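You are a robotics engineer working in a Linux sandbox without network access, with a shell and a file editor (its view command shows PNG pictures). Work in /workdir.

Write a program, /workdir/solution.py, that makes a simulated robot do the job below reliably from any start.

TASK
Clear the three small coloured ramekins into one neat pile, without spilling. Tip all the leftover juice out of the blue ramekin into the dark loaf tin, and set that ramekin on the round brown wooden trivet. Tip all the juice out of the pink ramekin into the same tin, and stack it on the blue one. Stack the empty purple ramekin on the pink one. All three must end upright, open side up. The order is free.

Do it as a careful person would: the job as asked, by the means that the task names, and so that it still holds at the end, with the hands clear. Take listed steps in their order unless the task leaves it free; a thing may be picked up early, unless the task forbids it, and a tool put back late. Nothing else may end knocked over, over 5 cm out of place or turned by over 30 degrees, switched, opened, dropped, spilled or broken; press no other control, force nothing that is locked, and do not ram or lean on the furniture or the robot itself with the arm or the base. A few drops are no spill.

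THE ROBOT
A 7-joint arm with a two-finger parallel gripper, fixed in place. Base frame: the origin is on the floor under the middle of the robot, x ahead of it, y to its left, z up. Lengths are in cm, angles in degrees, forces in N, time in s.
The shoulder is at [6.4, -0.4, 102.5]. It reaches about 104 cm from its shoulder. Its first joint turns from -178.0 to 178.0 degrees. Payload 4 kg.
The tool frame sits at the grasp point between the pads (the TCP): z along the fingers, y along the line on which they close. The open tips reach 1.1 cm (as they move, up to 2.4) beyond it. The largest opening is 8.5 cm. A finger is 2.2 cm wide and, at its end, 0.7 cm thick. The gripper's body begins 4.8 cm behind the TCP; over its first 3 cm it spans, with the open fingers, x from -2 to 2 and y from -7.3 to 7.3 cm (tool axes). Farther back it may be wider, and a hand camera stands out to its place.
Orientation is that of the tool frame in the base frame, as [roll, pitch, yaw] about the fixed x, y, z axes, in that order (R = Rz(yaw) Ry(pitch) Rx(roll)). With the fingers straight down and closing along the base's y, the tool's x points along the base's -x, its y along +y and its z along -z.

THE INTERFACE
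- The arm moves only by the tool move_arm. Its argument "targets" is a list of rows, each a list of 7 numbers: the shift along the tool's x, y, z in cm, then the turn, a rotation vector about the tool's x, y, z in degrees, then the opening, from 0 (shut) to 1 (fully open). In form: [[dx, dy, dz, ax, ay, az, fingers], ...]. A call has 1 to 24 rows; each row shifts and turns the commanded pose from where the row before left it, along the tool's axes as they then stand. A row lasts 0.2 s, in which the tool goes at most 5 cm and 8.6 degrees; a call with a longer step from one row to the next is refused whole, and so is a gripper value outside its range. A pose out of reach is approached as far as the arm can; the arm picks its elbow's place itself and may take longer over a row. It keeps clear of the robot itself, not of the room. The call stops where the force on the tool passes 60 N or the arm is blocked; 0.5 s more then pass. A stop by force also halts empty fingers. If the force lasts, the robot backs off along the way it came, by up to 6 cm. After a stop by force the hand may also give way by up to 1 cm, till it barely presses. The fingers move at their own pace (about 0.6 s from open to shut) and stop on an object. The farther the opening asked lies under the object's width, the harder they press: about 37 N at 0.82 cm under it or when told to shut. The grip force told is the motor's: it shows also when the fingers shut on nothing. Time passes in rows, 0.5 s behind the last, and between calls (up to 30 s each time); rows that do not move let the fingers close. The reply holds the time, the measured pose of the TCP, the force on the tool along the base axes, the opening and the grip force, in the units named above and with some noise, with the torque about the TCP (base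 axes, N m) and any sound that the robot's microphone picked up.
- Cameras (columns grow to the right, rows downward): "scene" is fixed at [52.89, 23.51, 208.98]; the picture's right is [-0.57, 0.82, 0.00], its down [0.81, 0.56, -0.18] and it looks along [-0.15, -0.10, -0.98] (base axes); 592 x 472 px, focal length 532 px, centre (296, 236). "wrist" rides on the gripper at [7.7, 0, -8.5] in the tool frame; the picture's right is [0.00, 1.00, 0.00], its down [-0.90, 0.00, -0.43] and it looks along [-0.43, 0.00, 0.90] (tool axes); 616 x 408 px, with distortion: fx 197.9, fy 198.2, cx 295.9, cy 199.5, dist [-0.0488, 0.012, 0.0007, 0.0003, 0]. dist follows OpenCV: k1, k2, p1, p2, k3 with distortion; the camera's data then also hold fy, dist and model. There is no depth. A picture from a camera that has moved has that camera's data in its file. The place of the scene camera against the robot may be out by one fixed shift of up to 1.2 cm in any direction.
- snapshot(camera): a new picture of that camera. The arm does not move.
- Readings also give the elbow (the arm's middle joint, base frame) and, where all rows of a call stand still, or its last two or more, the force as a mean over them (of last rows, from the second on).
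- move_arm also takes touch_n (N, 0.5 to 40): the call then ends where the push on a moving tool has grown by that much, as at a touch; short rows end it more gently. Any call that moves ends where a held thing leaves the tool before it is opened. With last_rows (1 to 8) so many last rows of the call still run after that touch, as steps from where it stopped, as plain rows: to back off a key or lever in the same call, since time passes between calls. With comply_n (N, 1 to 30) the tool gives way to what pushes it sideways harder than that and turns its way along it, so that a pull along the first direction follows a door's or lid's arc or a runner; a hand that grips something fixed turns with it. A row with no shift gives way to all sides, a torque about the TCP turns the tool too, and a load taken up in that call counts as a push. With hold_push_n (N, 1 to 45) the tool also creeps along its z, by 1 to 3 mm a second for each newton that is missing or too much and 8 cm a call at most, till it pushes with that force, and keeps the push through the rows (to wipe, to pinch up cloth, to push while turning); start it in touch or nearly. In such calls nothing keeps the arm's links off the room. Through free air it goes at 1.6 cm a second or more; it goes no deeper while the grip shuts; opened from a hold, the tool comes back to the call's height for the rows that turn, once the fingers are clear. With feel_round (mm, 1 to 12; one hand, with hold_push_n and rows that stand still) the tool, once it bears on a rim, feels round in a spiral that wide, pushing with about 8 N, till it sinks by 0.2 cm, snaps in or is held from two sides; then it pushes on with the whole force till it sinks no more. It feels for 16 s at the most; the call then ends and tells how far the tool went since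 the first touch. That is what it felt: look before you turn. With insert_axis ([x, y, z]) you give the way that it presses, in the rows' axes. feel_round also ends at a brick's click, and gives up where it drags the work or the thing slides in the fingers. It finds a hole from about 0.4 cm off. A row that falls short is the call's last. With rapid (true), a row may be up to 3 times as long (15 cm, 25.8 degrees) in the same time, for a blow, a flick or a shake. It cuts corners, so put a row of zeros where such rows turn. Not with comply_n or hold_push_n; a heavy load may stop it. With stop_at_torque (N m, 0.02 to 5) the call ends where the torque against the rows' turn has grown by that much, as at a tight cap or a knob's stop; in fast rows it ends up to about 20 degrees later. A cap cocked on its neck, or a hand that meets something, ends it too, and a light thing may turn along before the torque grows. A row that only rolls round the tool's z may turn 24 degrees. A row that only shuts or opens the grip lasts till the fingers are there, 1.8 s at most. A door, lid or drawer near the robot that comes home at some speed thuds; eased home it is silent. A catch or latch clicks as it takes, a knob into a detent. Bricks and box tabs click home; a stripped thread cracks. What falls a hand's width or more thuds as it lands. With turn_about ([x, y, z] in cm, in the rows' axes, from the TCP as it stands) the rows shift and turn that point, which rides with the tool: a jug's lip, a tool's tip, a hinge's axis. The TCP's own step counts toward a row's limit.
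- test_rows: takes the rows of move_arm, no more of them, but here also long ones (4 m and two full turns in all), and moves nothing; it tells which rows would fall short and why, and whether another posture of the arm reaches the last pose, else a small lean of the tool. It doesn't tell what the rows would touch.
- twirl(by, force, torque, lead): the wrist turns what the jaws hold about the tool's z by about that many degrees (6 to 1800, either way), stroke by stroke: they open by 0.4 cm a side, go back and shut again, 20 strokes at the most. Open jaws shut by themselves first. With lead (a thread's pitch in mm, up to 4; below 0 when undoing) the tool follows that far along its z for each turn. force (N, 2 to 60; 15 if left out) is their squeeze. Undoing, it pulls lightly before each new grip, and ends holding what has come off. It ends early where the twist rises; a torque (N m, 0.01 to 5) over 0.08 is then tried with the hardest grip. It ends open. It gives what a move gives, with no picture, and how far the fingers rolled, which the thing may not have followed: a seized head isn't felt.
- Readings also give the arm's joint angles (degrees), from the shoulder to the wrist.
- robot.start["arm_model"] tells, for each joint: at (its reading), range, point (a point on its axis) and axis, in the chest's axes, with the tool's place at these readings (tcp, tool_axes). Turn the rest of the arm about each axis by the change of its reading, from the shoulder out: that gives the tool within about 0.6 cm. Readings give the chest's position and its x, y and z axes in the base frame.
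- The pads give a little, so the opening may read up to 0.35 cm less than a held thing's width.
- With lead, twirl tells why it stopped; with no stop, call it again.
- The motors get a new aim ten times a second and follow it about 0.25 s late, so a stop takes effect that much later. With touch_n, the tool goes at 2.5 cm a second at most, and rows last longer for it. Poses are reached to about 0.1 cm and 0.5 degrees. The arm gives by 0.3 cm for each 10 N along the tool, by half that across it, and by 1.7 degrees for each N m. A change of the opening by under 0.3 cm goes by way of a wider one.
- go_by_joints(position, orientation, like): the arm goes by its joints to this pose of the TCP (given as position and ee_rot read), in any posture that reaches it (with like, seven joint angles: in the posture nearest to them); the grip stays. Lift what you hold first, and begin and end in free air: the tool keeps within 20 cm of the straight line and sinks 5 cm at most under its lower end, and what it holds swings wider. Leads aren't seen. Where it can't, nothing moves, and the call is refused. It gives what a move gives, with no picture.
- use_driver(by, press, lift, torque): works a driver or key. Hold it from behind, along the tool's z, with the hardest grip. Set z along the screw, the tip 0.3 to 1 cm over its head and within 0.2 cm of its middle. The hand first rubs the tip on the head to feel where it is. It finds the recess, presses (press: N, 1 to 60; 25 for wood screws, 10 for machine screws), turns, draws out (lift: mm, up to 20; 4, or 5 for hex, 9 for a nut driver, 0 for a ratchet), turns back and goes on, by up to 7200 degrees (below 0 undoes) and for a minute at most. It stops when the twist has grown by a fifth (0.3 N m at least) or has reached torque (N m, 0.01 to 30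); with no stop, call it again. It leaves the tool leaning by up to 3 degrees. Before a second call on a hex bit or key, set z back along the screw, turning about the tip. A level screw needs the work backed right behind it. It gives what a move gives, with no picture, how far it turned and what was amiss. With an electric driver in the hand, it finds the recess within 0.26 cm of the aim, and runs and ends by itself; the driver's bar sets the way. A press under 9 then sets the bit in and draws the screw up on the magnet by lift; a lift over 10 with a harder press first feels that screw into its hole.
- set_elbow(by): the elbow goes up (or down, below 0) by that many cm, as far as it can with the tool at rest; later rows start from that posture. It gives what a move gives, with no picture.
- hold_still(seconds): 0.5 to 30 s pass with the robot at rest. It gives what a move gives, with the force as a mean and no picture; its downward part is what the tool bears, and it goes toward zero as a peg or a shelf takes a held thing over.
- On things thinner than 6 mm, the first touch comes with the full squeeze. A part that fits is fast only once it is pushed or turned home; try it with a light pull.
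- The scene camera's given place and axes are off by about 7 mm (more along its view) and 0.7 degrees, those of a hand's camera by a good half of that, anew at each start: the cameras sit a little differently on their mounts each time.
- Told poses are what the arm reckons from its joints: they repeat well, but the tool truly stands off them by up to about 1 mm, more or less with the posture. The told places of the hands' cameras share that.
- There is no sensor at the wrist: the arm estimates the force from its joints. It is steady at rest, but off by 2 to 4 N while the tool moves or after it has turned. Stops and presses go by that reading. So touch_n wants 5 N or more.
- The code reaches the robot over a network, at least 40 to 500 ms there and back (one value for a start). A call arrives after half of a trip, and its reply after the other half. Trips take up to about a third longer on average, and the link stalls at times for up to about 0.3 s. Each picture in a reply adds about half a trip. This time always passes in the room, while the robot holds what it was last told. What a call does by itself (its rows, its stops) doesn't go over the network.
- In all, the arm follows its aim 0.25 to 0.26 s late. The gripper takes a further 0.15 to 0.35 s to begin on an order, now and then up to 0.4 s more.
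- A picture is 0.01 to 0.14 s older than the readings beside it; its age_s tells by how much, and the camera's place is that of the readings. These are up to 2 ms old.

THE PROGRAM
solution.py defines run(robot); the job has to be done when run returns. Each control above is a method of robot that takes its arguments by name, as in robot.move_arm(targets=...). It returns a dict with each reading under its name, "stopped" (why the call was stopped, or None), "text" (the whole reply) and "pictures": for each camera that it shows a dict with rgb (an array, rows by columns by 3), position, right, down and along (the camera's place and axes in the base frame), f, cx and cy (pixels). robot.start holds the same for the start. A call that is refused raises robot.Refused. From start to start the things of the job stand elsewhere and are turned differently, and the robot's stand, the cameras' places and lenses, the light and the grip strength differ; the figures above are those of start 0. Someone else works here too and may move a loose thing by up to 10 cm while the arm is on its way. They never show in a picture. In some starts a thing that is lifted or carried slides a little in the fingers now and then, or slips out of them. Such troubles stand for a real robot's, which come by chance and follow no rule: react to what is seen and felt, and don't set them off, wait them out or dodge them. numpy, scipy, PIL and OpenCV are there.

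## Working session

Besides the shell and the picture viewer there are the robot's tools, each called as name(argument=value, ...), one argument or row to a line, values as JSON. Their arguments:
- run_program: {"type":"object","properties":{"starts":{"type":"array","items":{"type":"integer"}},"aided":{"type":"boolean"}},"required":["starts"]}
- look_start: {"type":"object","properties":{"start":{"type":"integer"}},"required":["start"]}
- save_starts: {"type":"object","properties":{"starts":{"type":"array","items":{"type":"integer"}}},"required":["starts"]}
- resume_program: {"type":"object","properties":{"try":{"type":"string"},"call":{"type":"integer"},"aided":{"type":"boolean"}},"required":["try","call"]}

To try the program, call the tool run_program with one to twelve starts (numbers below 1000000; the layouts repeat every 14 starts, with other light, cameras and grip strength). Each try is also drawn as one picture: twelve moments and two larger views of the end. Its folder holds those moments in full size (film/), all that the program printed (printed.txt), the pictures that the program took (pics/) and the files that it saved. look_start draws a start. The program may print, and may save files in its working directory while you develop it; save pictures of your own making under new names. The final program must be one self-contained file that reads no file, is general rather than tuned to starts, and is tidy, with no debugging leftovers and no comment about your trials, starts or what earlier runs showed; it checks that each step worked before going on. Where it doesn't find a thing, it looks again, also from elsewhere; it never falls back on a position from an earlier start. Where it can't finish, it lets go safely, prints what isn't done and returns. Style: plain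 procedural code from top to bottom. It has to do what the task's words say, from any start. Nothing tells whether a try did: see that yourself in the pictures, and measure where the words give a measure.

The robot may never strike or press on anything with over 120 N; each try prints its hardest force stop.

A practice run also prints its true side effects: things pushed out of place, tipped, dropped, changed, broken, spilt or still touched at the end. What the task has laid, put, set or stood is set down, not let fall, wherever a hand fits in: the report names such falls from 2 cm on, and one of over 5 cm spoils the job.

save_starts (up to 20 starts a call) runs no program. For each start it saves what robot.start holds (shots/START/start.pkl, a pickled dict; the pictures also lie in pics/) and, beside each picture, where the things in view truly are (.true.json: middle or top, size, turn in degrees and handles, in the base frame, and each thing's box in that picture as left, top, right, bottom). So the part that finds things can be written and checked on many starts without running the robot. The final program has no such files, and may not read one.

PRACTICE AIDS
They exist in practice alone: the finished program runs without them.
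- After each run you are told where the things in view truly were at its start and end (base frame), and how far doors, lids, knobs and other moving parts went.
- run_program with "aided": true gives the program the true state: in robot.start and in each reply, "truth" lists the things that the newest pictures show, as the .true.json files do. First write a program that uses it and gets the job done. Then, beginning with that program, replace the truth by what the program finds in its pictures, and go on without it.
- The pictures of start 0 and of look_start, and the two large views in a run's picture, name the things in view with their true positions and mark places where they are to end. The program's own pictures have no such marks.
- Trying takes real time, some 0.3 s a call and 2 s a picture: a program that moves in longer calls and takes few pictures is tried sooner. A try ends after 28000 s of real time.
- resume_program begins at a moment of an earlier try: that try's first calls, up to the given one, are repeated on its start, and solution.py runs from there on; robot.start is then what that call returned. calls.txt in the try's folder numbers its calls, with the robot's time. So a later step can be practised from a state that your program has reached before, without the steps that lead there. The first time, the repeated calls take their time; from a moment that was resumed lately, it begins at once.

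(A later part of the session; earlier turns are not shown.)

```bash
cd /workdir && wc -l dev/p*.py && cat dev/p1_head.py dev/p2_see.py
```

```text
  130 dev/p1_head.py
  285 dev/p2_see.py
  222 dev/p3_move.py
  314 dev/p4_job.py
   48 dev/per0.py
  999 total
"""Empty the blue and the pink ramekin into the loaf tin and pile all three on the trivet.

A ramekin is wider than the gripper, so it is pinched by its wall, with one finger inside.
Lengths are in cm and angles in degrees. A pose is a pair (position, rotation matrix).
A ramekin's own frame sits in the middle of its rim, with z out of the opening.
"""
from types import SimpleNamespace

import cv2
import numpy as np
from scipy import ndimage
from scipy.optimize import least_squares
from scipy.spatial.transform import Rotation

UP = np.array([0.0, 0.0, 1.0])
ORDER = ("blue", "pink", "purple")                  # the pile, from the bottom up
HUES = {"blue": (78, 165), "pink": (-15, 31), "purple": (31, 78)}

COUNTER = 91.0
WORK_AREA = ((26, 90), (-58, 58))
CUP_HEIGHT, CUP_RADIUS, CUP_FOOT = 4.6, 4.5, 4.1
GLAZE_RADIUS = 4.28                                 # where the colour meets the white inside
WALL_RADIUS, WALL_FLARE = 4.15, 4.0                 # the wall where it is pinched
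TIN_HALF, TIN_FOOT_HALF, TIN_HEIGHT = (12.4, 6.4), (11.9, 6.1), 7.0
TRIVET_RADIUS, TRIVET_HEIGHT = 7.8, 1.8

# How far a ramekin's x, y, z, its tilts about x and y, and the blur of its rim (pixels) may differ from a guess.
STANDING, LOOSE, HELD = (2, 2, 0.05, 0.2, 0.2, 0.3), (2, 2, 2, 15, 15, 0.3), (1, 0.15, 2, 3.5, 15, 0.3)

SHOULDER = np.array([6.0, 0.0, 102.5])
UPPER_ARM, FOREARM, WRIST_TO_TCP = 42.0, 31.4, 31.0
POSTURE = (5, -20, 0, 85, 0, 90, 0)                 # joint angles over the near edge of the counter
SURVEY_LEAN = 25.0                                  # the hand camera then looks straight down
PINCH_LEANS = (0, 6, 12, 18, 25)                    # straight pads hold best, a leaning hand reaches farther
AJAR = 0.3                                          # the opening that fits over a ramekin's wall
CARRY_HEIGHT = COUNTER + TIN_HEIGHT + CUP_HEIGHT + 2.4   # of the rim
POUR_ANGLE = 110.0
POUR_SWEEP = np.linspace(0, POUR_ANGLE, 9)
ROOM_CORNER, ROOM_SIZE = np.array([0.0, -80.0, COUNTER]), (115, 161, 70)

# Balls (x, y, z, radius) in the tool frame that cover the hand, its wrist and its camera.
HAND = np.array([(x, side * y, z, radius) for side in (-1, 1) for x, y, z, radius in (
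    (0, 1.6, 1.4, 1.2), (0, 1.7, -1, 1.4), (0, 3, -3.5, 1.9), (0, 4.6, -6, 1.9), (0, 5.2, -8, 1.9),
    (-4.4, 1, -11.3, 2.4), (5.5, 3.2, -16.7, 2.2))] + [
    (0, 0, -7.5, 3.4), (0, 0, -11, 4.2), (0, 0, -15, 4.5), (0, 0, -20, 4.5), (0, 0, -25, 4.8), (0, 0, -31, 5.5),
    (8.2, 0, -11.3, 2.3), (5, 0, -12.5, 1.5), (5.5, 0, -16.7, 2.2)])


class Setback(Exception):
    """A step did not work; the text says how."""


# ---------------------------------------------------------------- geometry

def turn(axis, angle):
    return Rotation.from_rotvec(np.radians(angle) * np.asarray(axis, float)).as_matrix()


def angle_between(rot_a, rot_b):
    return np.degrees(Rotation.from_matrix(rot_a.T @ rot_b).magnitude())


def compose(outer, inner):
    return outer[0] + outer[1] @ inner[0], outer[1] @ inner[1]


def inverse(pose):
    return -pose[1].T @ pose[0], pose[1].T


def shifted(pose, by):
    return pose[0] + by, pose[1]


def upright(rim, yaw=0.0):
    return np.array(rim, float), turn(UP, yaw)


def line(start, end, shares):
    """The poses at these shares of the way from one pose to another."""
    whole = Rotation.from_matrix(start[1].T @ end[1]).as_rotvec()
    rots = start[1] @ Rotation.from_rotvec(np.outer(shares, whole)).as_matrix()
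    return list(zip(start[0] + np.outer(shares, end[0] - start[0]), rots))


def apart(a, b):
    """The distance between two points as seen from above."""
    return np.hypot(a[0] - b[0], a[1] - b[1])


def tilt(cup):
    return np.degrees(np.arccos(min(cup[1][2, 2], 1)))


def foot(cup):
    return cup[0] - CUP_HEIGHT * cup[1][:, 2]


def azimuth(point):
    return np.degrees(np.arctan2(point[1] - SHOULDER[1], point[0] - SHOULDER[0]))


def circle(radius, z=0.0, count=32):
    a = np.linspace(0, 2 * np.pi, count, endpoint=False)
    return np.c_[radius * np.cos(a), radius * np.sin(a), np.full(count, z)]


def rectangle(half, grow, z):
    """Points along the straight sides of a rectangle whose sides are moved out by grow."""
    long = [(x, s * (half[1] + grow), z) for s in (-1, 1) for x in np.linspace(-0.85, 0.85, 12) * half[0]]
    short = [(s * (half[0] + grow), y, z) for s in (-1, 1) for y in np.linspace(-0.7, 0.7, 7) * half[1]]
    return np.array(long + short)


def cup_outline(cup):
    return cup[0] + np.r_[circle(CUP_RADIUS, 0, 16), circle(CUP_FOOT, -CUP_HEIGHT, 16)] @ cup[1].T


def grid(*axes):
    return np.stack(np.meshgrid(*axes, indexing="ij"), -1).reshape(-1, len(axes))


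def placed(points, spots):
    """The points of a thing, for each of its spots (x, y, yaw)."""
    spots = np.asarray(spots, np.float32).reshape(-1, 1, 3)
    cos, sin = np.cos(np.radians(spots[..., 2])), np.sin(np.radians(spots[..., 2]))
    x, y, z = np.asarray(points, np.float32).T
    return np.stack([spots[..., 0] + cos * x - sin * y, spots[..., 1] + sin * x + cos * y, 0 * cos + z], -1)


# ---------------------------------------------------------------- pictures

def make_view(picture):
    """A picture without distortion, scaled so that the counter is white, with its camera."""
    lens = np.array([[picture["f"], 0, picture["cx"]], [0, picture.get("fy", picture["f"]), picture["cy"]], [0, 0, 1]])
    rgb = cv2.undistort(picture["rgb"], lens, np.array(picture.get("dist", np.zeros(5)))).astype(np.float32)
    pixels = rgb[::4, ::4].reshape(-1, 3)
    pale = pixels[(pixels.min(1) > 0.55 * pixels.max(1)) & (pixels.max(1) < 250)]
    rgb /= np.median(pale[pale[:, 1] >= np.median(pale[:, 1])], 0)
    logs = np.log(cv2.GaussianBlur(rgb, (0, 0), 0.6) + 0.2)
    axes = Rotation.from_matrix([picture["right"], picture["down"], picture["along"]]).as_matrix()
    return SimpleNamespace(rgb=rgb, redness=logs[..., 0] - logs[..., 1], blueness=logs[..., 2] - logs[..., 1],
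                           free=np.ones(rgb.shape[:2], np.float32), lens=lens, axes=axes,
                           place=np.array(picture["position"], float))


def project(view, points):
    q = (points - view.place.astype(points.dtype)) @ (view.lens @ view.axes).T.astype(points.dtype)
    return q[..., :2] / np.maximum(q[..., 2:], 0.5)


def unproject(view, pixels, point, normal):
    """Where the rays of the pixels meet a plane."""
    rays = np.c_[pixels, np.ones(len(pixels))] @ np.linalg.inv(view.lens).T @ view.axes
    return view.place + rays * (((point - view.place) @ normal) / (rays @ normal))[:, None]


def sample(image, pixels):
    """The image at these pixels, 0 outside."""
    flat = pixels.reshape(-1, 2).astype(np.float32)
    rows = np.resize(flat, (len(flat) // 1024 + 1, 1024, 2))
    return cv2.remap(image, rows, None, cv2.INTER_LINEAR).ravel()[:len(flat)].reshape(pixels.shape[:-1])


def hide(view, points):
    """Mark what lies behind the hull of these points as not seen."""
    cv2.fillConvexPoly(view.free, cv2.convexHull(np.round(project(view, points)).astype(np.int32)), 0)


def hide_hand(view, tool, opening):
    half, tip = opening / 2, 2.6 - 1.3 * (opening / 8.5) ** 2
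    for side in (-1, 1):
        pad = grid([-1.3, 1.3], [half - 0.2, half + 1.0], [tip, tip - 3.9])
        links = np.r_[grid([-1.9, 1.9], [half - 0.3, half + 2.1], [tip - 4.4]),
                      grid([-2, 2], [0, 0.2 * half + 6.2], [-6.4, -7.5])]
        for part in (pad, links):
            hide(view, tool[0] + part * (1, side, 1) @ tool[1].T)


def camera_shift(views, tool, opening):
    """How far the hand camera sits off its told place, in its own axes, from the open fingertips."""
    backlit = np.clip(np.max([view.rgb.mean(2) for view in views], 0), 0.4, 0.75)

    def tips(gap):
        ends = [(0.89 + gap, s * (opening / 2 + y), 1.1) for s in (-1, 1) for y in np.linspace(0.15, 0.55, 5)]
        pads = [(x, s * (opening / 2 - gap), 1.1) for s in (-1, 1) for x in np.linspace(-0.9, 0.7, 5)]
        return tool[0] + np.array(ends + pads) @ tool[1].T

    best = np.zeros(3)
    for span, count in ((1.4, 36), (0.12, 13)):
        shifts = best + grid(*[np.linspace(-span, span, count)] * 3)
        outside, inside = (sample(backlit, project(views[-1], tips(gap) - shifts[:, None])) for gap in (0.06, -0.06))
        scores = (outside - inside).mean(1)
        best = shifts[scores.argmax()]
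    return views[-1].axes @ best if scores.max() > 0.12 else None


def tint(view, colour):
    return np.maximum(view.blueness + (-view.redness if colour == "blue" else view.redness), 0)


# ---------------------------------------------------------------- finding things

def outline_scores(views, images, spots, high, low, full):
    """For each spot, the share of a thing's outline that shows.

    high and low are lists of point sets, on the brighter and on the darker side of the outline.
    A difference of full between the two sides counts as a whole match.
    """
    matched, seen = np.zeros(len(spots)), np.zeros(len(spots))
    points = [placed(each, spots) for each in high + low]
    for view, image in zip(views, images):
        pixels = [project(view, each) for each in points]
        values = [sample(image, each) for each in pixels]
        free = np.min([sample(view.free, each) for each in pixels], 0)
        step = np.max(values[:len(high)], 0) - np.max(values[len(high):], 0)
        matched += (np.clip(step / full, -0.3, 1) * free).mean(1)
        seen += free.mean(1)
    return matched / np.maximum(seen, 0.35 * len(views) ** 0.65)


def best_spots(score, area, step, yaws=(0,), count=1):
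    """The best few spots (x, y, yaw) that lie apart, each with its score."""
    spots = grid(np.arange(*area[0], step), np.arange(*area[1], step), yaws)
    scores = np.concatenate([score(part) for part in np.array_split(spots, len(spots) // 10000 + 1)])
    fine = np.linspace(-step, step, 9)
    nudges = grid(fine, fine, np.arange(-7, 8) if len(yaws) > 1 else [0])
    found = []
    for _ in range(count):
        near = spots[scores.argmax()] + nudges
        near_scores = score(near)
        found.append((near[near_scores.argmax()], near_scores.max()))
        scores[np.linalg.norm(spots[:, :2] - found[-1][0][:2], axis=1) < 3] = -1
    return sorted(found, key=lambda item: -item[1])


def around(spot, reach):
    return (spot[0] - reach, spot[0] + reach), (spot[1] - reach, spot[1] + reach)


def find_tin(views, area=WORK_AREA):
    """The tin's (x, y, yaw), or None."""
    images = [np.minimum(view.rgb[..., 0], 3 * view.rgb[..., 2]) for view in views]   # juice counts as dark

    def scorer(gap):
        outside, inside = ([rectangle(TIN_HALF, grow, COUNTER + TIN_HEIGHT), rectangle(TIN_FOOT_HALF, grow, COUNTER)]
                           for grow in (gap, -gap))
        return lambda spots: outline_scores(views, images, spots, outside, inside, 0.22 + 0.12 * gap)

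    rough = best_spots(scorer(2.0), area, 2.0, np.arange(0, 180, 10), 4)
    spot, score = max((best_spots(scorer(0.5), around(spot, 2), 0.5, spot[2] + np.arange(-9, 10, 3))[0]
                       for spot, _ in rough), key=lambda item: item[1])
    DBG('tin', spot, score, np.array([r[1] for r in rough]))
    return spot if score > 0.52 else None


def find_trivet(views, area=WORK_AREA):
    """The middle of the trivet's top, or None."""
    images = [view.rgb[..., 2].copy() for view in views]
    top = COUNTER + TRIVET_HEIGHT
    outside = [circle(TRIVET_RADIUS + 0.7, top), circle(TRIVET_RADIUS + 0.7, COUNTER)]
    inside = [circle(TRIVET_RADIUS - 0.7, top)]
    for spot, score in best_spots(lambda spots: outline_scores(views, images, spots, outside, inside, 0.5),
                                  area, 0.8, count=3):
        face = placed(circle(TRIVET_RADIUS - 1.2, top), spot)[0]
        wood = [value for view in views for value in
                sample(view.redness - view.blueness, project(view, face))[sample(view.free, project(view, face)) > 0.9]]
        DBG('trivet', spot[:2], score, np.percentile(wood, 70) if wood else 0)
        if score > 0.55 and wood and np.percentile(wood, 70) > 0.35:
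            return np.array([spot[0], spot[1], top])
    return None


def rim_pixels(view, image, cup, search):
    """Where the colour begins along a ramekin's rim, looked for within search pixels of the pose cup."""
    def ring(radius, z):
        return project(view, cup[0] + circle(radius, z, 90) @ cup[1].T)

    pixels = ring(GLAZE_RADIUS, 0)
    along = np.roll(pixels, -1, 0) - np.roll(pixels, 1, 0)
    along /= np.linalg.norm(along, axis=1, keepdims=True)
    out = along[:, ::-1] * (-1, 1)
    # The lens blurs a narrow band of colour, which makes it seem to begin early.
    band = np.max([((ring(radius, z) - pixels) * out).sum(1) for radius, z in
                   ((GLAZE_RADIUS + 0.05, 0), (CUP_RADIUS, -0.2), (CUP_FOOT, -CUP_HEIGHT))], 0)
    early = 1.6 * np.exp(-band / 2.6)
    steps = np.arange(-search - 1, search + 1.01, 0.25)
    lines = pixels[:, None] + out[:, None] * (steps - early[:, None])[..., None]
    profiles = np.mean([sample(image, lines + k * along[:, None]) for k in (-1, 0, 1)], 0)
    rises, steps = profiles[:, 8:] - profiles[:, :-8], steps[4:-4]
    peaks, strengths = steps[rises.argmax(1)], rises.max(1)
    weights = np.maximum(rises - 0.7 * strengths[:, None], 0) * (np.abs(steps - peaks[:, None]) < 1.6) + 1e-9
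    edges = pixels + out * ((weights * steps).sum(1) / weights.sum(1))[:, None]
    free = sample(view.free, pixels) > 0.9
    clear = free & (strengths > max(0.015, 0.2 * np.median(strengths))) & (np.abs(peaks) < search)
    plain = np.clip((band - 1) / 2, 0.1, 1)
    return SimpleNamespace(pixels=edges[clear], weights=plain[clear], expected=plain[free].sum())


def rim_misfit(view, pixels, cup):
    """How many pixels each edge point lies off the rim of a ramekin in that pose."""
    spokes = unproject(view, pixels, cup[0], cup[1][:, 2]) - cup[0]
    lengths = np.linalg.norm(spokes, axis=1)
    on_rim = project(view, cup[0] + spokes * (GLAZE_RADIUS / lengths)[:, None])
    return np.sign(lengths - GLAZE_RADIUS) * np.linalg.norm(on_rim - pixels, axis=1)


def fit_cup(views, colour, guess, slack):
    """The pose of a ramekin near the pose guess, and the share of its rim that bears it out."""
    def pose(change):
        return compose(guess, (change[:3], turn(np.r_[change[3:5], 0], 1)))

    def misfit(change):
        cup, blur = pose(change), change[5]
        return np.concatenate([rim_misfit(view, rim.pixels, cup) for view, rim in zip(views, rims)]) - blur

    images = [tint(view, colour) for view in views]
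    change = np.zeros(6)
    for search in (4, 2.5, 2) if slack == STANDING else (12, 7, 4, 3, 2):
        rims = [rim_pixels(view, image, pose(change), search) for view, image in zip(views, images)]
        if sum(len(rim.pixels) for rim in rims) < 25:
            return guess, 0.0
        change = least_squares(lambda c: np.r_[0.3 * np.arcsinh(misfit(c) / 0.3), c / slack], change, x_scale=slack).x
    matched = np.concatenate([rim.weights for rim in rims]) @ (np.abs(misfit(change)) < 1.2)
    DBG('fit', colour, pose(change)[0], change, matched / sum(rim.expected for rim in rims), np.median(np.abs(misfit(change))))
    return pose(change), matched / sum(rim.expected for rim in rims)


def glaze_hue(views, cup):
    """The hue of a ramekin's outside, as an angle from red towards blue."""
    glaze = cup[0] + circle(GLAZE_RADIUS + 0.15, -0.15, 60) @ cup[1].T
    red, blue = np.hstack([[sample(image * view.free, project(view, glaze)) for image in (view.redness, view.blueness)]
                           for view in views])
    weights = np.maximum(blue + 0.4 * red, 0)
    return np.degrees(np.arctan2(weights @ blue, weights @ red))


def find_cup(views, colour, height, area=WORK_AREA, slack=STANDING):
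    """The pose of the ramekin of that colour whose rim is at about that height, or None."""
    images = [tint(view, colour) for view in views]
    band, inside = [circle(GLAZE_RADIUS + 0.1, height)], [circle(GLAZE_RADIUS - 0.9, height)]
    spots = best_spots(lambda spots: outline_scores(views, images, spots, band, inside, 0.06), area, 0.5, count=4)
    fits = [fit_cup(views, colour, upright((x, y, height)), slack) for (x, y, _), score in spots if score > 0.22]
    DBG('cands', colour, height, np.array([score for _, score in spots]), np.array([(share, glaze_hue(views, cup)) for cup, share in fits]).ravel())
    for cup, share in sorted(fits, key=lambda fit: -fit[1]):
        if share > (0.45 if slack == STANDING else 0.6) and HUES[colour][0] < glaze_hue(views, cup) < HUES[colour][1]:
            return cup
    return None


def refind_cup(view, colour, cup, reach=3):
    """The pose of a ramekin that should be within reach of the pose cup, from one close view, or None."""
    images = [tint(view, colour)]
    band, inside = ([circle(GLAZE_RADIUS + grow) @ cup[1].T + cup[0][2] * UP] for grow in (0.1, -0.5))
    (x, y, _), _ = best_spots(lambda spots: outline_scores([view], images, spots, band, inside, 0.1),
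                              around(cup[0], reach), 0.2)[0]
    cup, share = fit_cup([view], colour, (np.array([x, y, cup[0][2]]), cup[1]), STANDING if tilt(cup) < 1 else LOOSE)
    return cup if share > 0.6 else None


def find_held_cup(view, colour, cup):
    """The pose of the ramekin in the fingers, which may have sunk or swung from the pose cup, or None."""
    found, best = None, 0.6
    for sunk, swung in grid([0, 0.8, 1.6], [0, 14, -14]):
        fitted, share = fit_cup([view], colour, compose(cup, (-sunk * UP, turn((0, 1, 0), swung))), HELD)
        if share > best:
            found, best = fitted, share
        if best > 0.96:
            break
    return found


def juice_share(view, cup):
    """The share of a ramekin's floor, as far as it shows, that is covered with juice."""
    floor = np.vstack([circle(radius, 0.7 - CUP_HEIGHT, int(20 * radius)) for radius in np.arange(0.3, 3.7, 0.3)])
    pixels = project(view, cup[0] + floor @ cup[1].T)
    pixels = pixels[np.linalg.norm(unproject(view, pixels, cup[0], cup[1][:, 2]) - cup[0], axis=1) < WALL_RADIUS - 0.3]
    return np.mean(sample(view.redness - view.blueness, pixels)[sample(view.free, pixels) > 0.9] > 0.7)


def raised_points(views):
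    """Points that stand above the counter, by stereo between the first view and the others."""
    first = views[0]
    size = first.free.shape[::-1]
    details = [view.rgb - cv2.GaussianBlur(view.rgb, (0, 0), 4) for view in views]
    details = [np.dstack([cv2.GaussianBlur(detail, (0, 0), 0.8), view.free]) for detail, view in zip(details, views)]
    heights = first.place[2] - 1 / np.linspace(1 / 145, 1 / 14, 90)
    corners = grid([100.0, 500.0], [100.0, 300.0])
    costs = np.empty((len(heights), *first.free.shape), np.float16)
    for k, height in enumerate(heights):
        plane = unproject(first, corners, height * UP, UP)
        total, count = 0, 0
        for view, detail in zip(views[1:], details[1:]):
            warp = cv2.getPerspectiveTransform(project(view, plane).astype(np.float32), corners.astype(np.float32))
            other = cv2.warpPerspective(detail, warp, size)
            total += other[..., 3] * cv2.transform(cv2.absdiff(other, details[0]), np.array([[1, 1, 1, 0]]))
            count += other[..., 3]
        costs[k] = cv2.blur(np.where(count > 0.9, total / np.maximum(count, 0.9), 0.2), (7, 7))
    best, least = costs.argmin(0), costs.min(0).astype(np.float32)
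    for k in range(len(heights)):
        costs[k][np.abs(best - k) < 4] = 9
    sure = (costs.min(0) > 1.6 * least + 0.01) & (cv2.erode(first.free, np.ones((9, 9))) > 0)
    rows, columns = np.nonzero(sure & (heights[best] > COUNTER + 3))
    level = unproject(first, np.c_[columns, rows], (first.place[2] - 1) * UP, UP) - first.place
    return first.place + level * (first.place[2] - heights[best[rows, columns]])[:, None]


def without_specks(points):
    """Those of the points that form lumps of some size."""
    points = points[((points > ROOM_CORNER) & (points < ROOM_CORNER + ROOM_SIZE)).all(1)]
    cells = tuple(((points - ROOM_CORNER) / 1.5).astype(int).T)
    counts = np.zeros(ROOM_SIZE, int)
    np.add.at(counts, cells, 1)
    lumps = ndimage.label(counts >= 10, np.ones((3, 3, 3)))[0]
    return points[(lumps[cells] > 0) & (np.bincount(lumps.ravel())[lumps[cells]] >= 6)]
```

```bash
cd /workdir && cat dev/p3_move.py
```

```text
# ---------------------------------------------------------------- planning

def leaning(lean, roll=0.0):
    """The tool's rotation with the camera ahead and the wrist leaning back."""
    return turn((1, 0, 0), -roll) @ turn((0, 1, 0), -lean) @ np.diag([1.0, -1.0, -1.0])


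def pinch(side, lean):
    """The tool's pose in a ramekin's frame when it pinches the left (1) or the right (-1) wall, just over the floor."""
    return np.array([-0.018 * lean, side * WALL_RADIUS, 0.02 * lean - 1.1]), leaning(lean, side * WALL_FLARE)


def gripping(job, cup, yaw, gap=0.0):
    """The tool's pose gap above the chosen pinch of a ramekin."""
    return compose(compose(cup, upright(gap * UP, yaw)), pinch(job.side, job.lean))


def holding(job, cup):
    """The tool's pose that gives the held ramekin this pose."""
    return compose(cup, inverse(job.hold))


def over(job, support, yaw, gap=0.0):
    """The tool's pose with the held ramekin upright and its foot gap above the point support."""
    return holding(job, upright(support + (CUP_HEIGHT + gap) * UP, yaw))


def lookout(job, top, yaw, gap):
    """The tool's pose from which the camera sees past the held ramekin to the point top."""
    gap = max(gap, CARRY_HEIGHT - CUP_HEIGHT - top[2])
    return over(job, top + turn(UP, yaw) @ (-5, -9 * job.side, 0), yaw, gap)


def pouring(job, yaw, angles):
    """The tool's poses with the ramekin tipped away from the fingers, its lip over the middle of the tin."""
    poses = []
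    for angle in angles:
        rot = turn(UP, yaw) @ turn((job.side, 0, 0), angle)
        height = COUNTER + TIN_HEIGHT + 1.8 + max(CUP_HEIGHT * np.cos(np.radians(angle)), 0.35 * (angle - 97), 0)
        lip = np.array([job.tin[0], job.tin[1], height])
        poses.append(holding(job, (lip + job.side * CUP_RADIUS * rot[:, 1], rot)))
    return poses


def known_things(job):
    """Points along the top edges of the ramekins, the trivet and the tin."""
    parts = [np.zeros((0, 3))] + [rim + circle(CUP_RADIUS - 0.3) @ rot.T for rim, rot in job.cups.values()]
    if job.trivet is not None:
        parts.append(job.trivet + circle(TRIVET_RADIUS, count=48))
    if job.tin is not None:
        corners = grid([-1, 1], [-1, 1], [1]) * (*TIN_HALF, COUNTER + TIN_HEIGHT)
        parts.append(placed(np.r_[rectangle(TIN_HALF, 0, COUNTER + TIN_HEIGHT), corners], job.tin)[0])
    return np.vstack(parts)


def map_room(job):
    """Work out how far each place above the counter is from the nearest thing."""
    cells = np.round(np.r_[job.clutter, known_things(job)] - ROOM_CORNER).astype(int)
    cells = cells[((cells[:, :2] >= 0) & (cells[:, :2] < ROOM_SIZE[:2])).all(1)]
    tops = np.zeros(ROOM_SIZE[:2])
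    np.maximum.at(tops, (cells[:, 0], cells[:, 1]), cells[:, 2])
    job.room = ndimage.distance_transform_edt(np.arange(ROOM_SIZE[2]) > tops[..., None])


def clearance(job, points):
    return ndimage.map_coordinates(job.room, (points - ROOM_CORNER).T, order=1, mode="nearest").T


def awkwardness(job, poses):
    """For each pose of the tool, a cost for coming near to things or to the limits of the arm."""
    places, rots = (np.array(part) for part in zip(*poses))
    balls = HAND if job.hold is None else np.r_[HAND, np.c_[cup_outline(job.hold), np.full(32, -1.0)]]
    gap = (clearance(job, places[:, None] + balls[:, :3] @ rots.transpose(0, 2, 1)) - balls[:, 3]).min(1)
    wrist = places - WRIST_TO_TCP * rots[:, :, 2] - SHOULDER
    span = np.linalg.norm(wrist, axis=1)
    out = wrist / span[:, None]
    across = (UP - out * out[:, 2:]) / np.sqrt(1 - out[:, 2:] ** 2)
    cos = np.clip((FOREARM ** 2 + span ** 2 - UPPER_ARM ** 2) / (2 * FOREARM * span), -1, 1)[:, None]
    bend = np.degrees(np.arccos(((cos * out - np.sqrt(1 - cos ** 2) * across) * rots[:, :, 2]).sum(1)))
    excess = [3.5 - gap, 3 * (1.5 - gap), span - 68, 3 * (span - 71), 32 - span, (bend - 103) / 3, (20 - bend) / 3]
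    return (np.maximum(excess, 0) ** 2).sum(0)


def ranked_yaws(job, point, widest, poses_at):
    """The yaws round the direction of a point as (cost, yaw), the one with the easiest poses first."""
    ahead = azimuth(point)
    return sorted((awkwardness(job, poses_at(ahead + swing)).mean() + (swing / 50) ** 2, ahead + swing)
                  for swing in range(-widest, widest + 1, 10))


def pouring_yaws(job):
    return ranked_yaws(job, job.tin, 50, lambda yaw: pouring(job, yaw, POUR_SWEEP))


def stacking_yaws(job, support):
    return ranked_yaws(job, support, 60, lambda yaw: [over(job, support, yaw, 2.5), over(job, support, yaw, 6.5),
                                                      lookout(job, support, yaw, 3)])


def choose_pinch(job, colour, cup):
    """The side, lean and yaw of the straightest pinch that leaves room at the ramekin, the tin and the pile."""
    choices = []
    for side in (1, -1):
        for lean in PINCH_LEANS:
            plan = SimpleNamespace(room=job.room, tin=job.tin, side=side, lean=lean, hold=None)
            cost, yaw = ranked_yaws(plan, cup[0], 80,
                                    lambda yaw: [gripping(plan, cup, yaw, gap) for gap in (0, 3, 6, 10)])[0]
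            plan.hold = inverse(pinch(side, 0.6 * lean))   # the wall tends to straighten between leaning pads
            cost += stacking_yaws(plan, job.trivet + ORDER.index(colour) * CUP_HEIGHT * UP)[0][0]
            cost += pouring_yaws(plan)[0][0] if colour in job.full else 0
            choices.append((cost + 0.6 * lean - 0.5 * side, side, lean, yaw))
    DBG('grip', colour, *min(choices)[1:], min(choices)[0] - 0.6 * min(choices)[2], np.array([c[0] for c in choices]))
    return min(choices)[1:]


def route_cost(job, route):
    cost = 0
    for start, end in zip(route, route[1:]):
        length = np.linalg.norm(end[0] - start[0]) + angle_between(start[1], end[1]) / 10
        cost += 1 + length * (0.5 + awkwardness(job, line(start, end, np.linspace(0, 1, int(length / 2) + 2))).mean())
    return cost


def plan_route(job, start, goal):
    """The easiest way between two poses: straight, or by drawing back and rising at either end."""
    routes = [[start, goal]]
    for rise, first, last in grid([0, 5, 11, 18], [0, 8, 16, 24], [0, 8, 16, 24]):
        height = max(min(start[0][2], goal[0][2]) + rise, CARRY_HEIGHT)
        bends = [shifted(end, (-back, 0, max(height - end[0][2], 0))) for end, back in ((start, first), (goal, last))]
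        routes += [[start, *bends, goal], [start, bends[0], goal], [start, bends[1], goal]]
    return min(routes, key=lambda route: route_cost(job, route))


# ---------------------------------------------------------------- moving and looking

def tool_pose(job):
    return np.array(job.reply["position"]), Rotation.from_euler("xyz", job.reply["ee_rot"], degrees=True).as_matrix()


def rows_to(job, poses):
    """The rows of move_arm that lead through these poses."""
    steps = [compose(inverse(a), b) for a, b in zip([tool_pose(job)] + poses, poses)]
    return [[*shift.tolist(), *Rotation.from_matrix(rot).as_rotvec(degrees=True).tolist(), job.fingers]
            for shift, rot in steps]


def send(job, rows, **options):
    job.reply = job.robot.move_arm(targets=rows, **options)
    DBG('sent', len(rows), options, REPLY(job))
    if job.hold is not None and job.reply["opening"] < 0.25:
        job.hold = None
        raise Setback(f"the {job.colour} ramekin slipped out of the fingers")


def follow(job, poses, **options):
    """Go through the poses, one a row, and make sure of arriving."""
    for first in range(0, len(poses), 24):
        part = poses[first:first + 24]
        DBG('gap', GAP(job, part))
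        send(job, rows_to(job, part), **options)
        place, rot = tool_pose(job)
        if np.linalg.norm(place - part[-1][0]) > 0.8 or angle_between(rot, part[-1][1]) > 3:
            raise Setback(f"the hand did not get where it was sent ({job.reply['stopped'] or 'out of reach'})")


def eased(start, goal, step):
    """The poses straight from one pose to another, easing in and out, about step cm apart."""
    count = int(max(np.linalg.norm(goal[0] - start[0]) / step, angle_between(start[1], goal[1]) / 5.5)) + 2
    shares = np.arange(1, count + 1) / count
    return line(start, goal, 0.3 * shares + 0.7 * shares ** 2 * (3 - 2 * shares))


def move(job, goal, step=3.0, **options):
    follow(job, eased(tool_pose(job), goal, step), **options)


def travel(job, goal):
    route = plan_route(job, tool_pose(job), goal)
    DBG('route', route_cost(job, route[::len(route) - 1]), route_cost(job, route), np.array([p[0] for p in route]).ravel())
    for pose in route[1:]:
        move(job, pose)


def lower_to_touch(job, depth):
    """Go down by at most depth; tell whether something was touched."""
    start = tool_pose(job)
    count = min(int(depth / 0.25) + 1, 24)
    send(job, rows_to(job, line(start, shifted(start, -depth * UP), np.arange(1, count + 1) / count)), touch_n=6)
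    return job.reply["stopped"] is not None


def set_fingers(job, fingers):
    job.fingers = fingers
    send(job, [[0, 0, 0, 0, 0, 0, fingers]] * 2)


def snapshot(job):
    view = make_view(job.robot.snapshot(camera="wrist")["pictures"]["wrist"])
    view.tool, view.opening = tool_pose(job), job.reply["opening"]
    return view


def calibrated(job, view):
    view.place = view.place + job.camera_shift @ view.axes
    hide_hand(view, view.tool, view.opening)
    return view


def look(job):
    """A view from the hand. A held ramekin is measured anew, since it may have slid, and then masked."""
    view = calibrated(job, snapshot(job))
    if job.hold is not None:
        cup = find_held_cup(view, job.colour, compose(view.tool, inverse(pinch(job.side, job.lean))))
        if cup is None:
            raise Setback(f"the {job.colour} ramekin is not where it was in the fingers")
        job.hold = compose(inverse(view.tool), cup)
        job.juice = juice_share(view, cup)
        DBG('held', cup[0] - 2.3 * cup[1][:, 2], compose(pinch(job.side, job.lean), job.hold)[0], Rotation.from_matrix(compose(pinch(job.side, job.lean), job.hold)[1]).as_rotvec(degrees=True), 'juice', job.juice)
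        hide(view, cup_outline(cup))
    return view
```

```bash
cd /workdir && cat dev/p4_job.py
```

```text
# ---------------------------------------------------------------- the steps of the job

def go_to_survey_place(job):
    """Take the hand up over the near edge of the counter, with the elbow up and every joint far from its limits."""
    start, goal = tool_pose(job), (np.array([35.0, 3.0, COUNTER + 35]), leaning(SURVEY_LEAN))
    if job.room is not None:
        travel(job, goal)
    elif start[0][2] < COUNTER + 29:
        move(job, shifted(start, (COUNTER + 30 - start[0][2]) * UP))
    if np.abs(np.subtract(job.reply["joint angles"], POSTURE)).max() > 25:
        try:
            job.reply = job.robot.go_by_joints(
                position=goal[0].tolist(), like=list(POSTURE),
                orientation=Rotation.from_matrix(goal[1]).as_euler("xyz", degrees=True).tolist())
            DBG('sent posture', REPLY(job))
        except job.robot.Refused:
            move(job, goal)
        if job.reply["stopped"]:
            raise Setback(f"the arm did not get into its working posture ({job.reply['stopped']})")


def survey_views(job):
    """Three views each from above the near and the far part of the counter, swung aside after a miss."""
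    swing = upright((0, 0, 0), (0, -22, 22, -10, 10)[job.misses % 5])
    job.misses += 1
    groups = []
    for x, lean in ((35, SURVEY_LEAN), (62, SURVEY_LEAN + 10)):
        poses = [compose(swing, (np.array([x + dx, dy, COUNTER + 35]), leaning(lean)))
                 for dx, dy in ((0, 3), (-5, 3), (0, -3))]
        job.fingers = 1.0
        groups.append([])
        for pose in poses:
            move(job, pose)
            groups[-1].append(snapshot(job))
    if job.camera_shift is None:
        job.camera_shift = camera_shift(groups[0] + groups[1], tool_pose(job), job.reply["opening"])
        DBG('shift', job.camera_shift)
    job.fingers = AJAR
    if job.camera_shift is None:
        raise Setback("the fingertips do not show against the counter")
    return [[calibrated(job, view) for view in group] for group in groups]


def pile_height(count):
    return COUNTER + TRIVET_HEIGHT + count * CUP_HEIGHT


def find_cups(job, views):
    """Find the ramekin on top of the pile and those that are not on it; return the one to handle next, if any."""
    piled = 0
    for count in (3, 2, 1):
        top = find_cup(views, ORDER[count - 1], pile_height(count), around(job.trivet, 7))
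        if top is not None:
            job.cups[ORDER[count - 1]], piled = top, count
            break
    for colour in ORDER[piled:]:
        cup = find_cup(views, colour, COUNTER + CUP_HEIGHT)
        if cup is not None:
            job.cups[colour] = cup
    if piled > job.piled or (piled and apart(top[0], job.trivet) > 2):   # it fell there, or was pushed aside
        return ORDER[piled - 1]
    if piled == len(ORDER):
        return None
    colour = ORDER[piled]
    for height in np.arange(COUNTER + CUP_HEIGHT + 1, pile_height(3) + 1, 1.5):   # it may rest on another thing
        if colour not in job.cups and (cup := find_cup(views, colour, height, slack=LOOSE)) is not None:
            job.cups[colour] = cup
    return colour


def find_clutter(job, groups):
    """Points on whatever else stands on the counter."""
    points = without_specks(np.vstack([raised_points(group) for group in groups]))
    points = points[points[:, 0] > WORK_AREA[0][0]]
    for known in known_things(job):
        points = points[(apart(points.T, known) > 2.2) | (points[:, 2] > known[2] + 2.5)]
    for rim, _ in job.cups.values():
        points = points[(apart(points.T, rim) > CUP_RADIUS) | (points[:, 2] > rim[2] + 2.5)]
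    return points


def survey(job):
    """Look everything over with an empty hand; return the ramekin to handle next, or None when all are piled."""
    go_to_survey_place(job)
    groups = survey_views(job)
    views = groups[0] + groups[1]
    job.tin, job.trivet, job.cups = find_tin(views), find_trivet(views), {}
    colour = find_cups(job, views) if job.trivet is not None else None
    job.free_spots += [foot(cup) for cup in job.cups.values() if foot(cup)[2] < COUNTER + 0.9]
    job.clutter = find_clutter(job, groups)
    map_room(job)
    DBG('survey', colour, job.tin, job.trivet, {k: (v[0], tilt(v)) for k, v in job.cups.items()}, MAP(job))
    if job.trivet is None:
        raise Setback("the trivet is not to be seen")
    if colour is not None and colour not in job.cups:
        raise Setback(f"the {colour} ramekin is not to be seen with its open side up")
    if colour in job.full and job.tin is None:
        raise Setback("the tin is not to be seen")
    job.misses = 0
    return colour


def check_hold(job):
    """A ramekin that has slid far in the fingers must be put down and gripped anew."""
    place, rot = inverse(job.hold)
    meant_place, meant_rot = pinch(job.side, job.lean)
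    if place[2] > meant_place[2] + 1.2 or angle_between(rot, meant_rot) > 20:
        raise Setback(f"the {job.colour} ramekin has slid in the fingers")


def pick_up(job, colour):
    """Pinch a ramekin's wall and lift it."""
    cup = job.cups.pop(colour)
    job.piled = min(job.piled, ORDER.index(colour))
    map_room(job)
    job.side, job.lean, yaw = choose_pinch(job, colour, cup)
    travel(job, gripping(job, cup, yaw, 6.5))
    seen = refind_cup(look(job), colour, cup)
    if seen is None or apart(seen[0], cup[0]) > 1.5:
        raise Setback(f"the {colour} ramekin is no longer where it was")
    cup = seen
    move(job, gripping(job, cup, yaw, 4.6))
    job.astride = True
    move(job, gripping(job, cup, yaw), step=0.5, touch_n=10)
    seen = refind_cup(look(job), colour, cup)
    if seen is None or apart(seen[0], cup[0]) > 0.6:
        raise Setback(f"the wall of the {colour} ramekin is not between the fingers")
    set_fingers(job, 0.0)
    if not 0.35 < job.reply["opening"] < 1.3:
        raise Setback(f"the fingers did not close on the wall of the {colour} ramekin")
    job.colour = colour
    job.hold = compose(inverse(tool_pose(job)), compose(cup, upright((0, 0, 0), yaw)))
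    move(job, shifted(tool_pose(job), max(CARRY_HEIGHT - cup[0][2], 3) * UP), step=1.5)
    look(job)
    check_hold(job)


def go_over_tin(job):
    """Bring the held ramekin over the tin as it stands now; return the yaw to pour with."""
    for _ in range(4):
        travel(job, lookout(job, np.array([job.tin[0], job.tin[1], COUNTER + TIN_HEIGHT]), azimuth(job.tin), 6))
        tin = find_tin([look(job)], around(job.tin, 13))
        check_hold(job)
        if tin is None:
            raise Setback("the tin is no longer to be seen")
        job.tin = tin
        map_room(job)
        DBG('pouryaw', np.array(pouring_yaws(job)).ravel())
        for _, yaw in pouring_yaws(job):
            if "every row" in job.robot.test_rows(targets=rows_to(job, pouring(job, yaw, POUR_SWEEP)))["text"]:
                break
        else:
            raise Setback("the arm cannot tip the ramekin over the tin")
        travel(job, pouring(job, yaw, [0])[0])
        again = find_tin([look(job)], around(tin, 13))
        check_hold(job)
        if again is not None and apart(again, tin) < 2:
            return yaw
    raise Setback("the tin does not show under the ramekin")


def pour(job):
    """Tip the held ramekin slowly over the tin, pausing half way, and let it drain until its floor is bare."""
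    angles = np.r_[np.arange(0, 30, 5), np.linspace(30, POUR_ANGLE, 30)]
    for _ in range(3):
        yaw = go_over_tin(job)
        follow(job, pouring(job, yaw, angles[:18]))
        follow(job, pouring(job, yaw, angles[18:]))
        send(job, [[0, 0, 0, 0, 0, 0, job.fingers]] * 12)
        follow(job, pouring(job, yaw, np.linspace(POUR_ANGLE, 0, 20)[1:]))
        look(job)
        if job.juice < 0.06:
            job.full.discard(job.colour)
            check_hold(job)
            return
    raise Setback(f"juice stays in the {job.colour} ramekin")


def let_go(job):
    """Open the fingers a little and take them straight up out of the ramekin."""
    job.hold, job.astride = None, False
    set_fingers(job, AJAR - 0.04)
    move(job, shifted(tool_pose(job), 6.5 * UP), step=1.0)


def set_down(job, support, yaw):
    """Lower the held ramekin until it bears on the point support, let go and rise."""
    for _ in range(4):
        move(job, over(job, support, yaw, 1.2), step=1.5)
        touched = lower_to_touch(job, 2.4)
        look(job)
        cup = compose(tool_pose(job), job.hold)
        DBG('foot', touched, foot(cup) - support, tilt(cup))
        if touched and abs(foot(cup)[2] - support[2]) < 0.6 and apart(foot(cup), support) < 0.4 and tilt(cup) < 7:
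            job.cups[job.colour] = cup
            map_room(job)
            let_go(job)
            return
        move(job, shifted(tool_pose(job), 1.5 * UP), step=1.0)
    raise Setback(f"the {job.colour} ramekin did not come to bear where it should")


def note_pile(job, top):
    """Take the pile for the held ramekin to stand at the point top; return where that one's foot is to bear."""
    level = ORDER.index(job.colour)
    support = np.array([top[0], top[1], pile_height(level)])
    if level:
        job.cups[ORDER[level - 1]] = upright(support)
    if not level or apart(top, job.trivet) > 2:
        job.trivet = np.array([top[0], top[1], pile_height(0)])
    map_room(job)
    return support


def go_over_pile(job):
    """Bring the held ramekin over the pile as it stands now; return the top of the pile and the yaw."""
    level = ORDER.index(job.colour)
    support = note_pile(job, job.trivet)
    for _ in range(5):
        cost, yaw = stacking_yaws(job, support)[0]
        if cost > 50 and job.lean < max(PINCH_LEANS):
            raise Setback("the pile is out of easy reach with this pinch")
        travel(job, lookout(job, support, yaw, 3))
        view, expected = look(job), support
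        below = refind_cup(view, ORDER[level - 1], upright(support), 13) if level else None
        top = find_trivet([view], around(support, 13)) if below is None else below[0]
        if top is None:
            break
        support = note_pile(job, top)
        if apart(support, expected) > 2:
            continue
        if level and below is None:
            break
        move(job, over(job, support, yaw, 3), step=2.0)
        trivet = find_trivet([look(job)], around(support, 13))
        if trivet is not None and apart(trivet, job.trivet) < 1.5:
            return support, yaw
        if trivet is not None:
            job.trivet = trivet
            support = note_pile(job, trivet)
    raise Setback("the pile does not show as it should")


def stack(job):
    """Set the held ramekin on the trivet or on the one before it, and see that it sits squarely."""
    support, yaw = go_over_pile(job)
    set_down(job, support, yaw)
    cup = refind_cup(look(job), job.colour, upright(support + CUP_HEIGHT * UP))
    DBG('stacked', cup[0] - support if cup is not None else None)
    if cup is None or apart(cup[0], support) > 0.6:
        raise Setback(f"the {job.colour} ramekin does not sit squarely on the pile")
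    job.piled = ORDER.index(job.colour) + 1


def put_aside(job):
    """Lower the held ramekin onto a clear place nearby where a ramekin has stood."""
    def easiest(spot):
        return ranked_yaws(job, spot, 80, lambda yaw: [over(job, spot, yaw, gap) for gap in (2, 5, 9)])[0]

    def crowding(spot):
        return max(2.5 - clearance(job, spot + circle(CUP_RADIUS, 4)).min(), 0)

    rim, rot = compose(tool_pose(job), job.hold)
    rim[2] = max(rim[2] + 2, CARRY_HEIGHT)
    raised = holding(job, upright(rim, np.degrees(np.arctan2(rot[1, 0], rot[0, 0]))))
    send(job, rows_to(job, eased(tool_pose(job), raised, 1.5)[:24]))
    spot = min(job.free_spots, key=lambda spot: apart(spot, rim) + easiest(spot)[0] + 60 * crowding(spot) ** 2)
    job.free_spots = [other for other in job.free_spots if apart(other, spot) > 3] or job.free_spots
    yaw = easiest(spot)[1]
    DBG('aside', spot, yaw)
    travel(job, over(job, spot, yaw, CARRY_HEIGHT - CUP_HEIGHT - COUNTER))
    move(job, over(job, spot, yaw, 3), step=0.5, touch_n=10)
    lower_to_touch(job, 5)


def clear_hand(job):
    """Let go of a ramekin that is still held, and take the hand up."""
    if job.hold is not None:
        put_aside(job)
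    if job.astride:
        let_go(job)


def run(robot):
    """Look, deal with the next ramekin, and look again; after a setback, go on from what is then seen."""
    job = SimpleNamespace(
        robot=robot, reply=robot.start, fingers=1.0, camera_shift=None, misses=0,
        tin=None, trivet=None, cups={}, free_spots=[], clutter=None, room=None,     # what stands where
        astride=False, colour=None, side=1, lean=0,             # the fingers round a ramekin's wall
        hold=None, juice=0.0,                                   # that ramekin's pose in the tool frame, and its juice
        full={"blue", "pink"}, piled=0)                         # how far the job has come
    DBG(BEGIN(job))
    for _ in range(20):
        try:
            clear_hand(job)
            colour = survey(job)
            if colour is None:
                print("Done: the juice is in the tin and the three ramekins are piled on the trivet.")
                return
            pick_up(job, colour)
            if colour in job.full:
                pour(job)
            stack(job)
        except (Setback, robot.Refused) as setback:
            print(f"Setback: {setback}.")
            DBG('SETBACK', str(setback))
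    try:
        clear_hand(job)
    except (Setback, robot.Refused) as setback:
        print(f"Setback: {setback}.")
    print(f"Not done. Still to empty: {', '.join(sorted(job.full)) or 'none'}; "
          f"still to pile: {', '.join(ORDER[job.piled:]) or 'none'}.")
```

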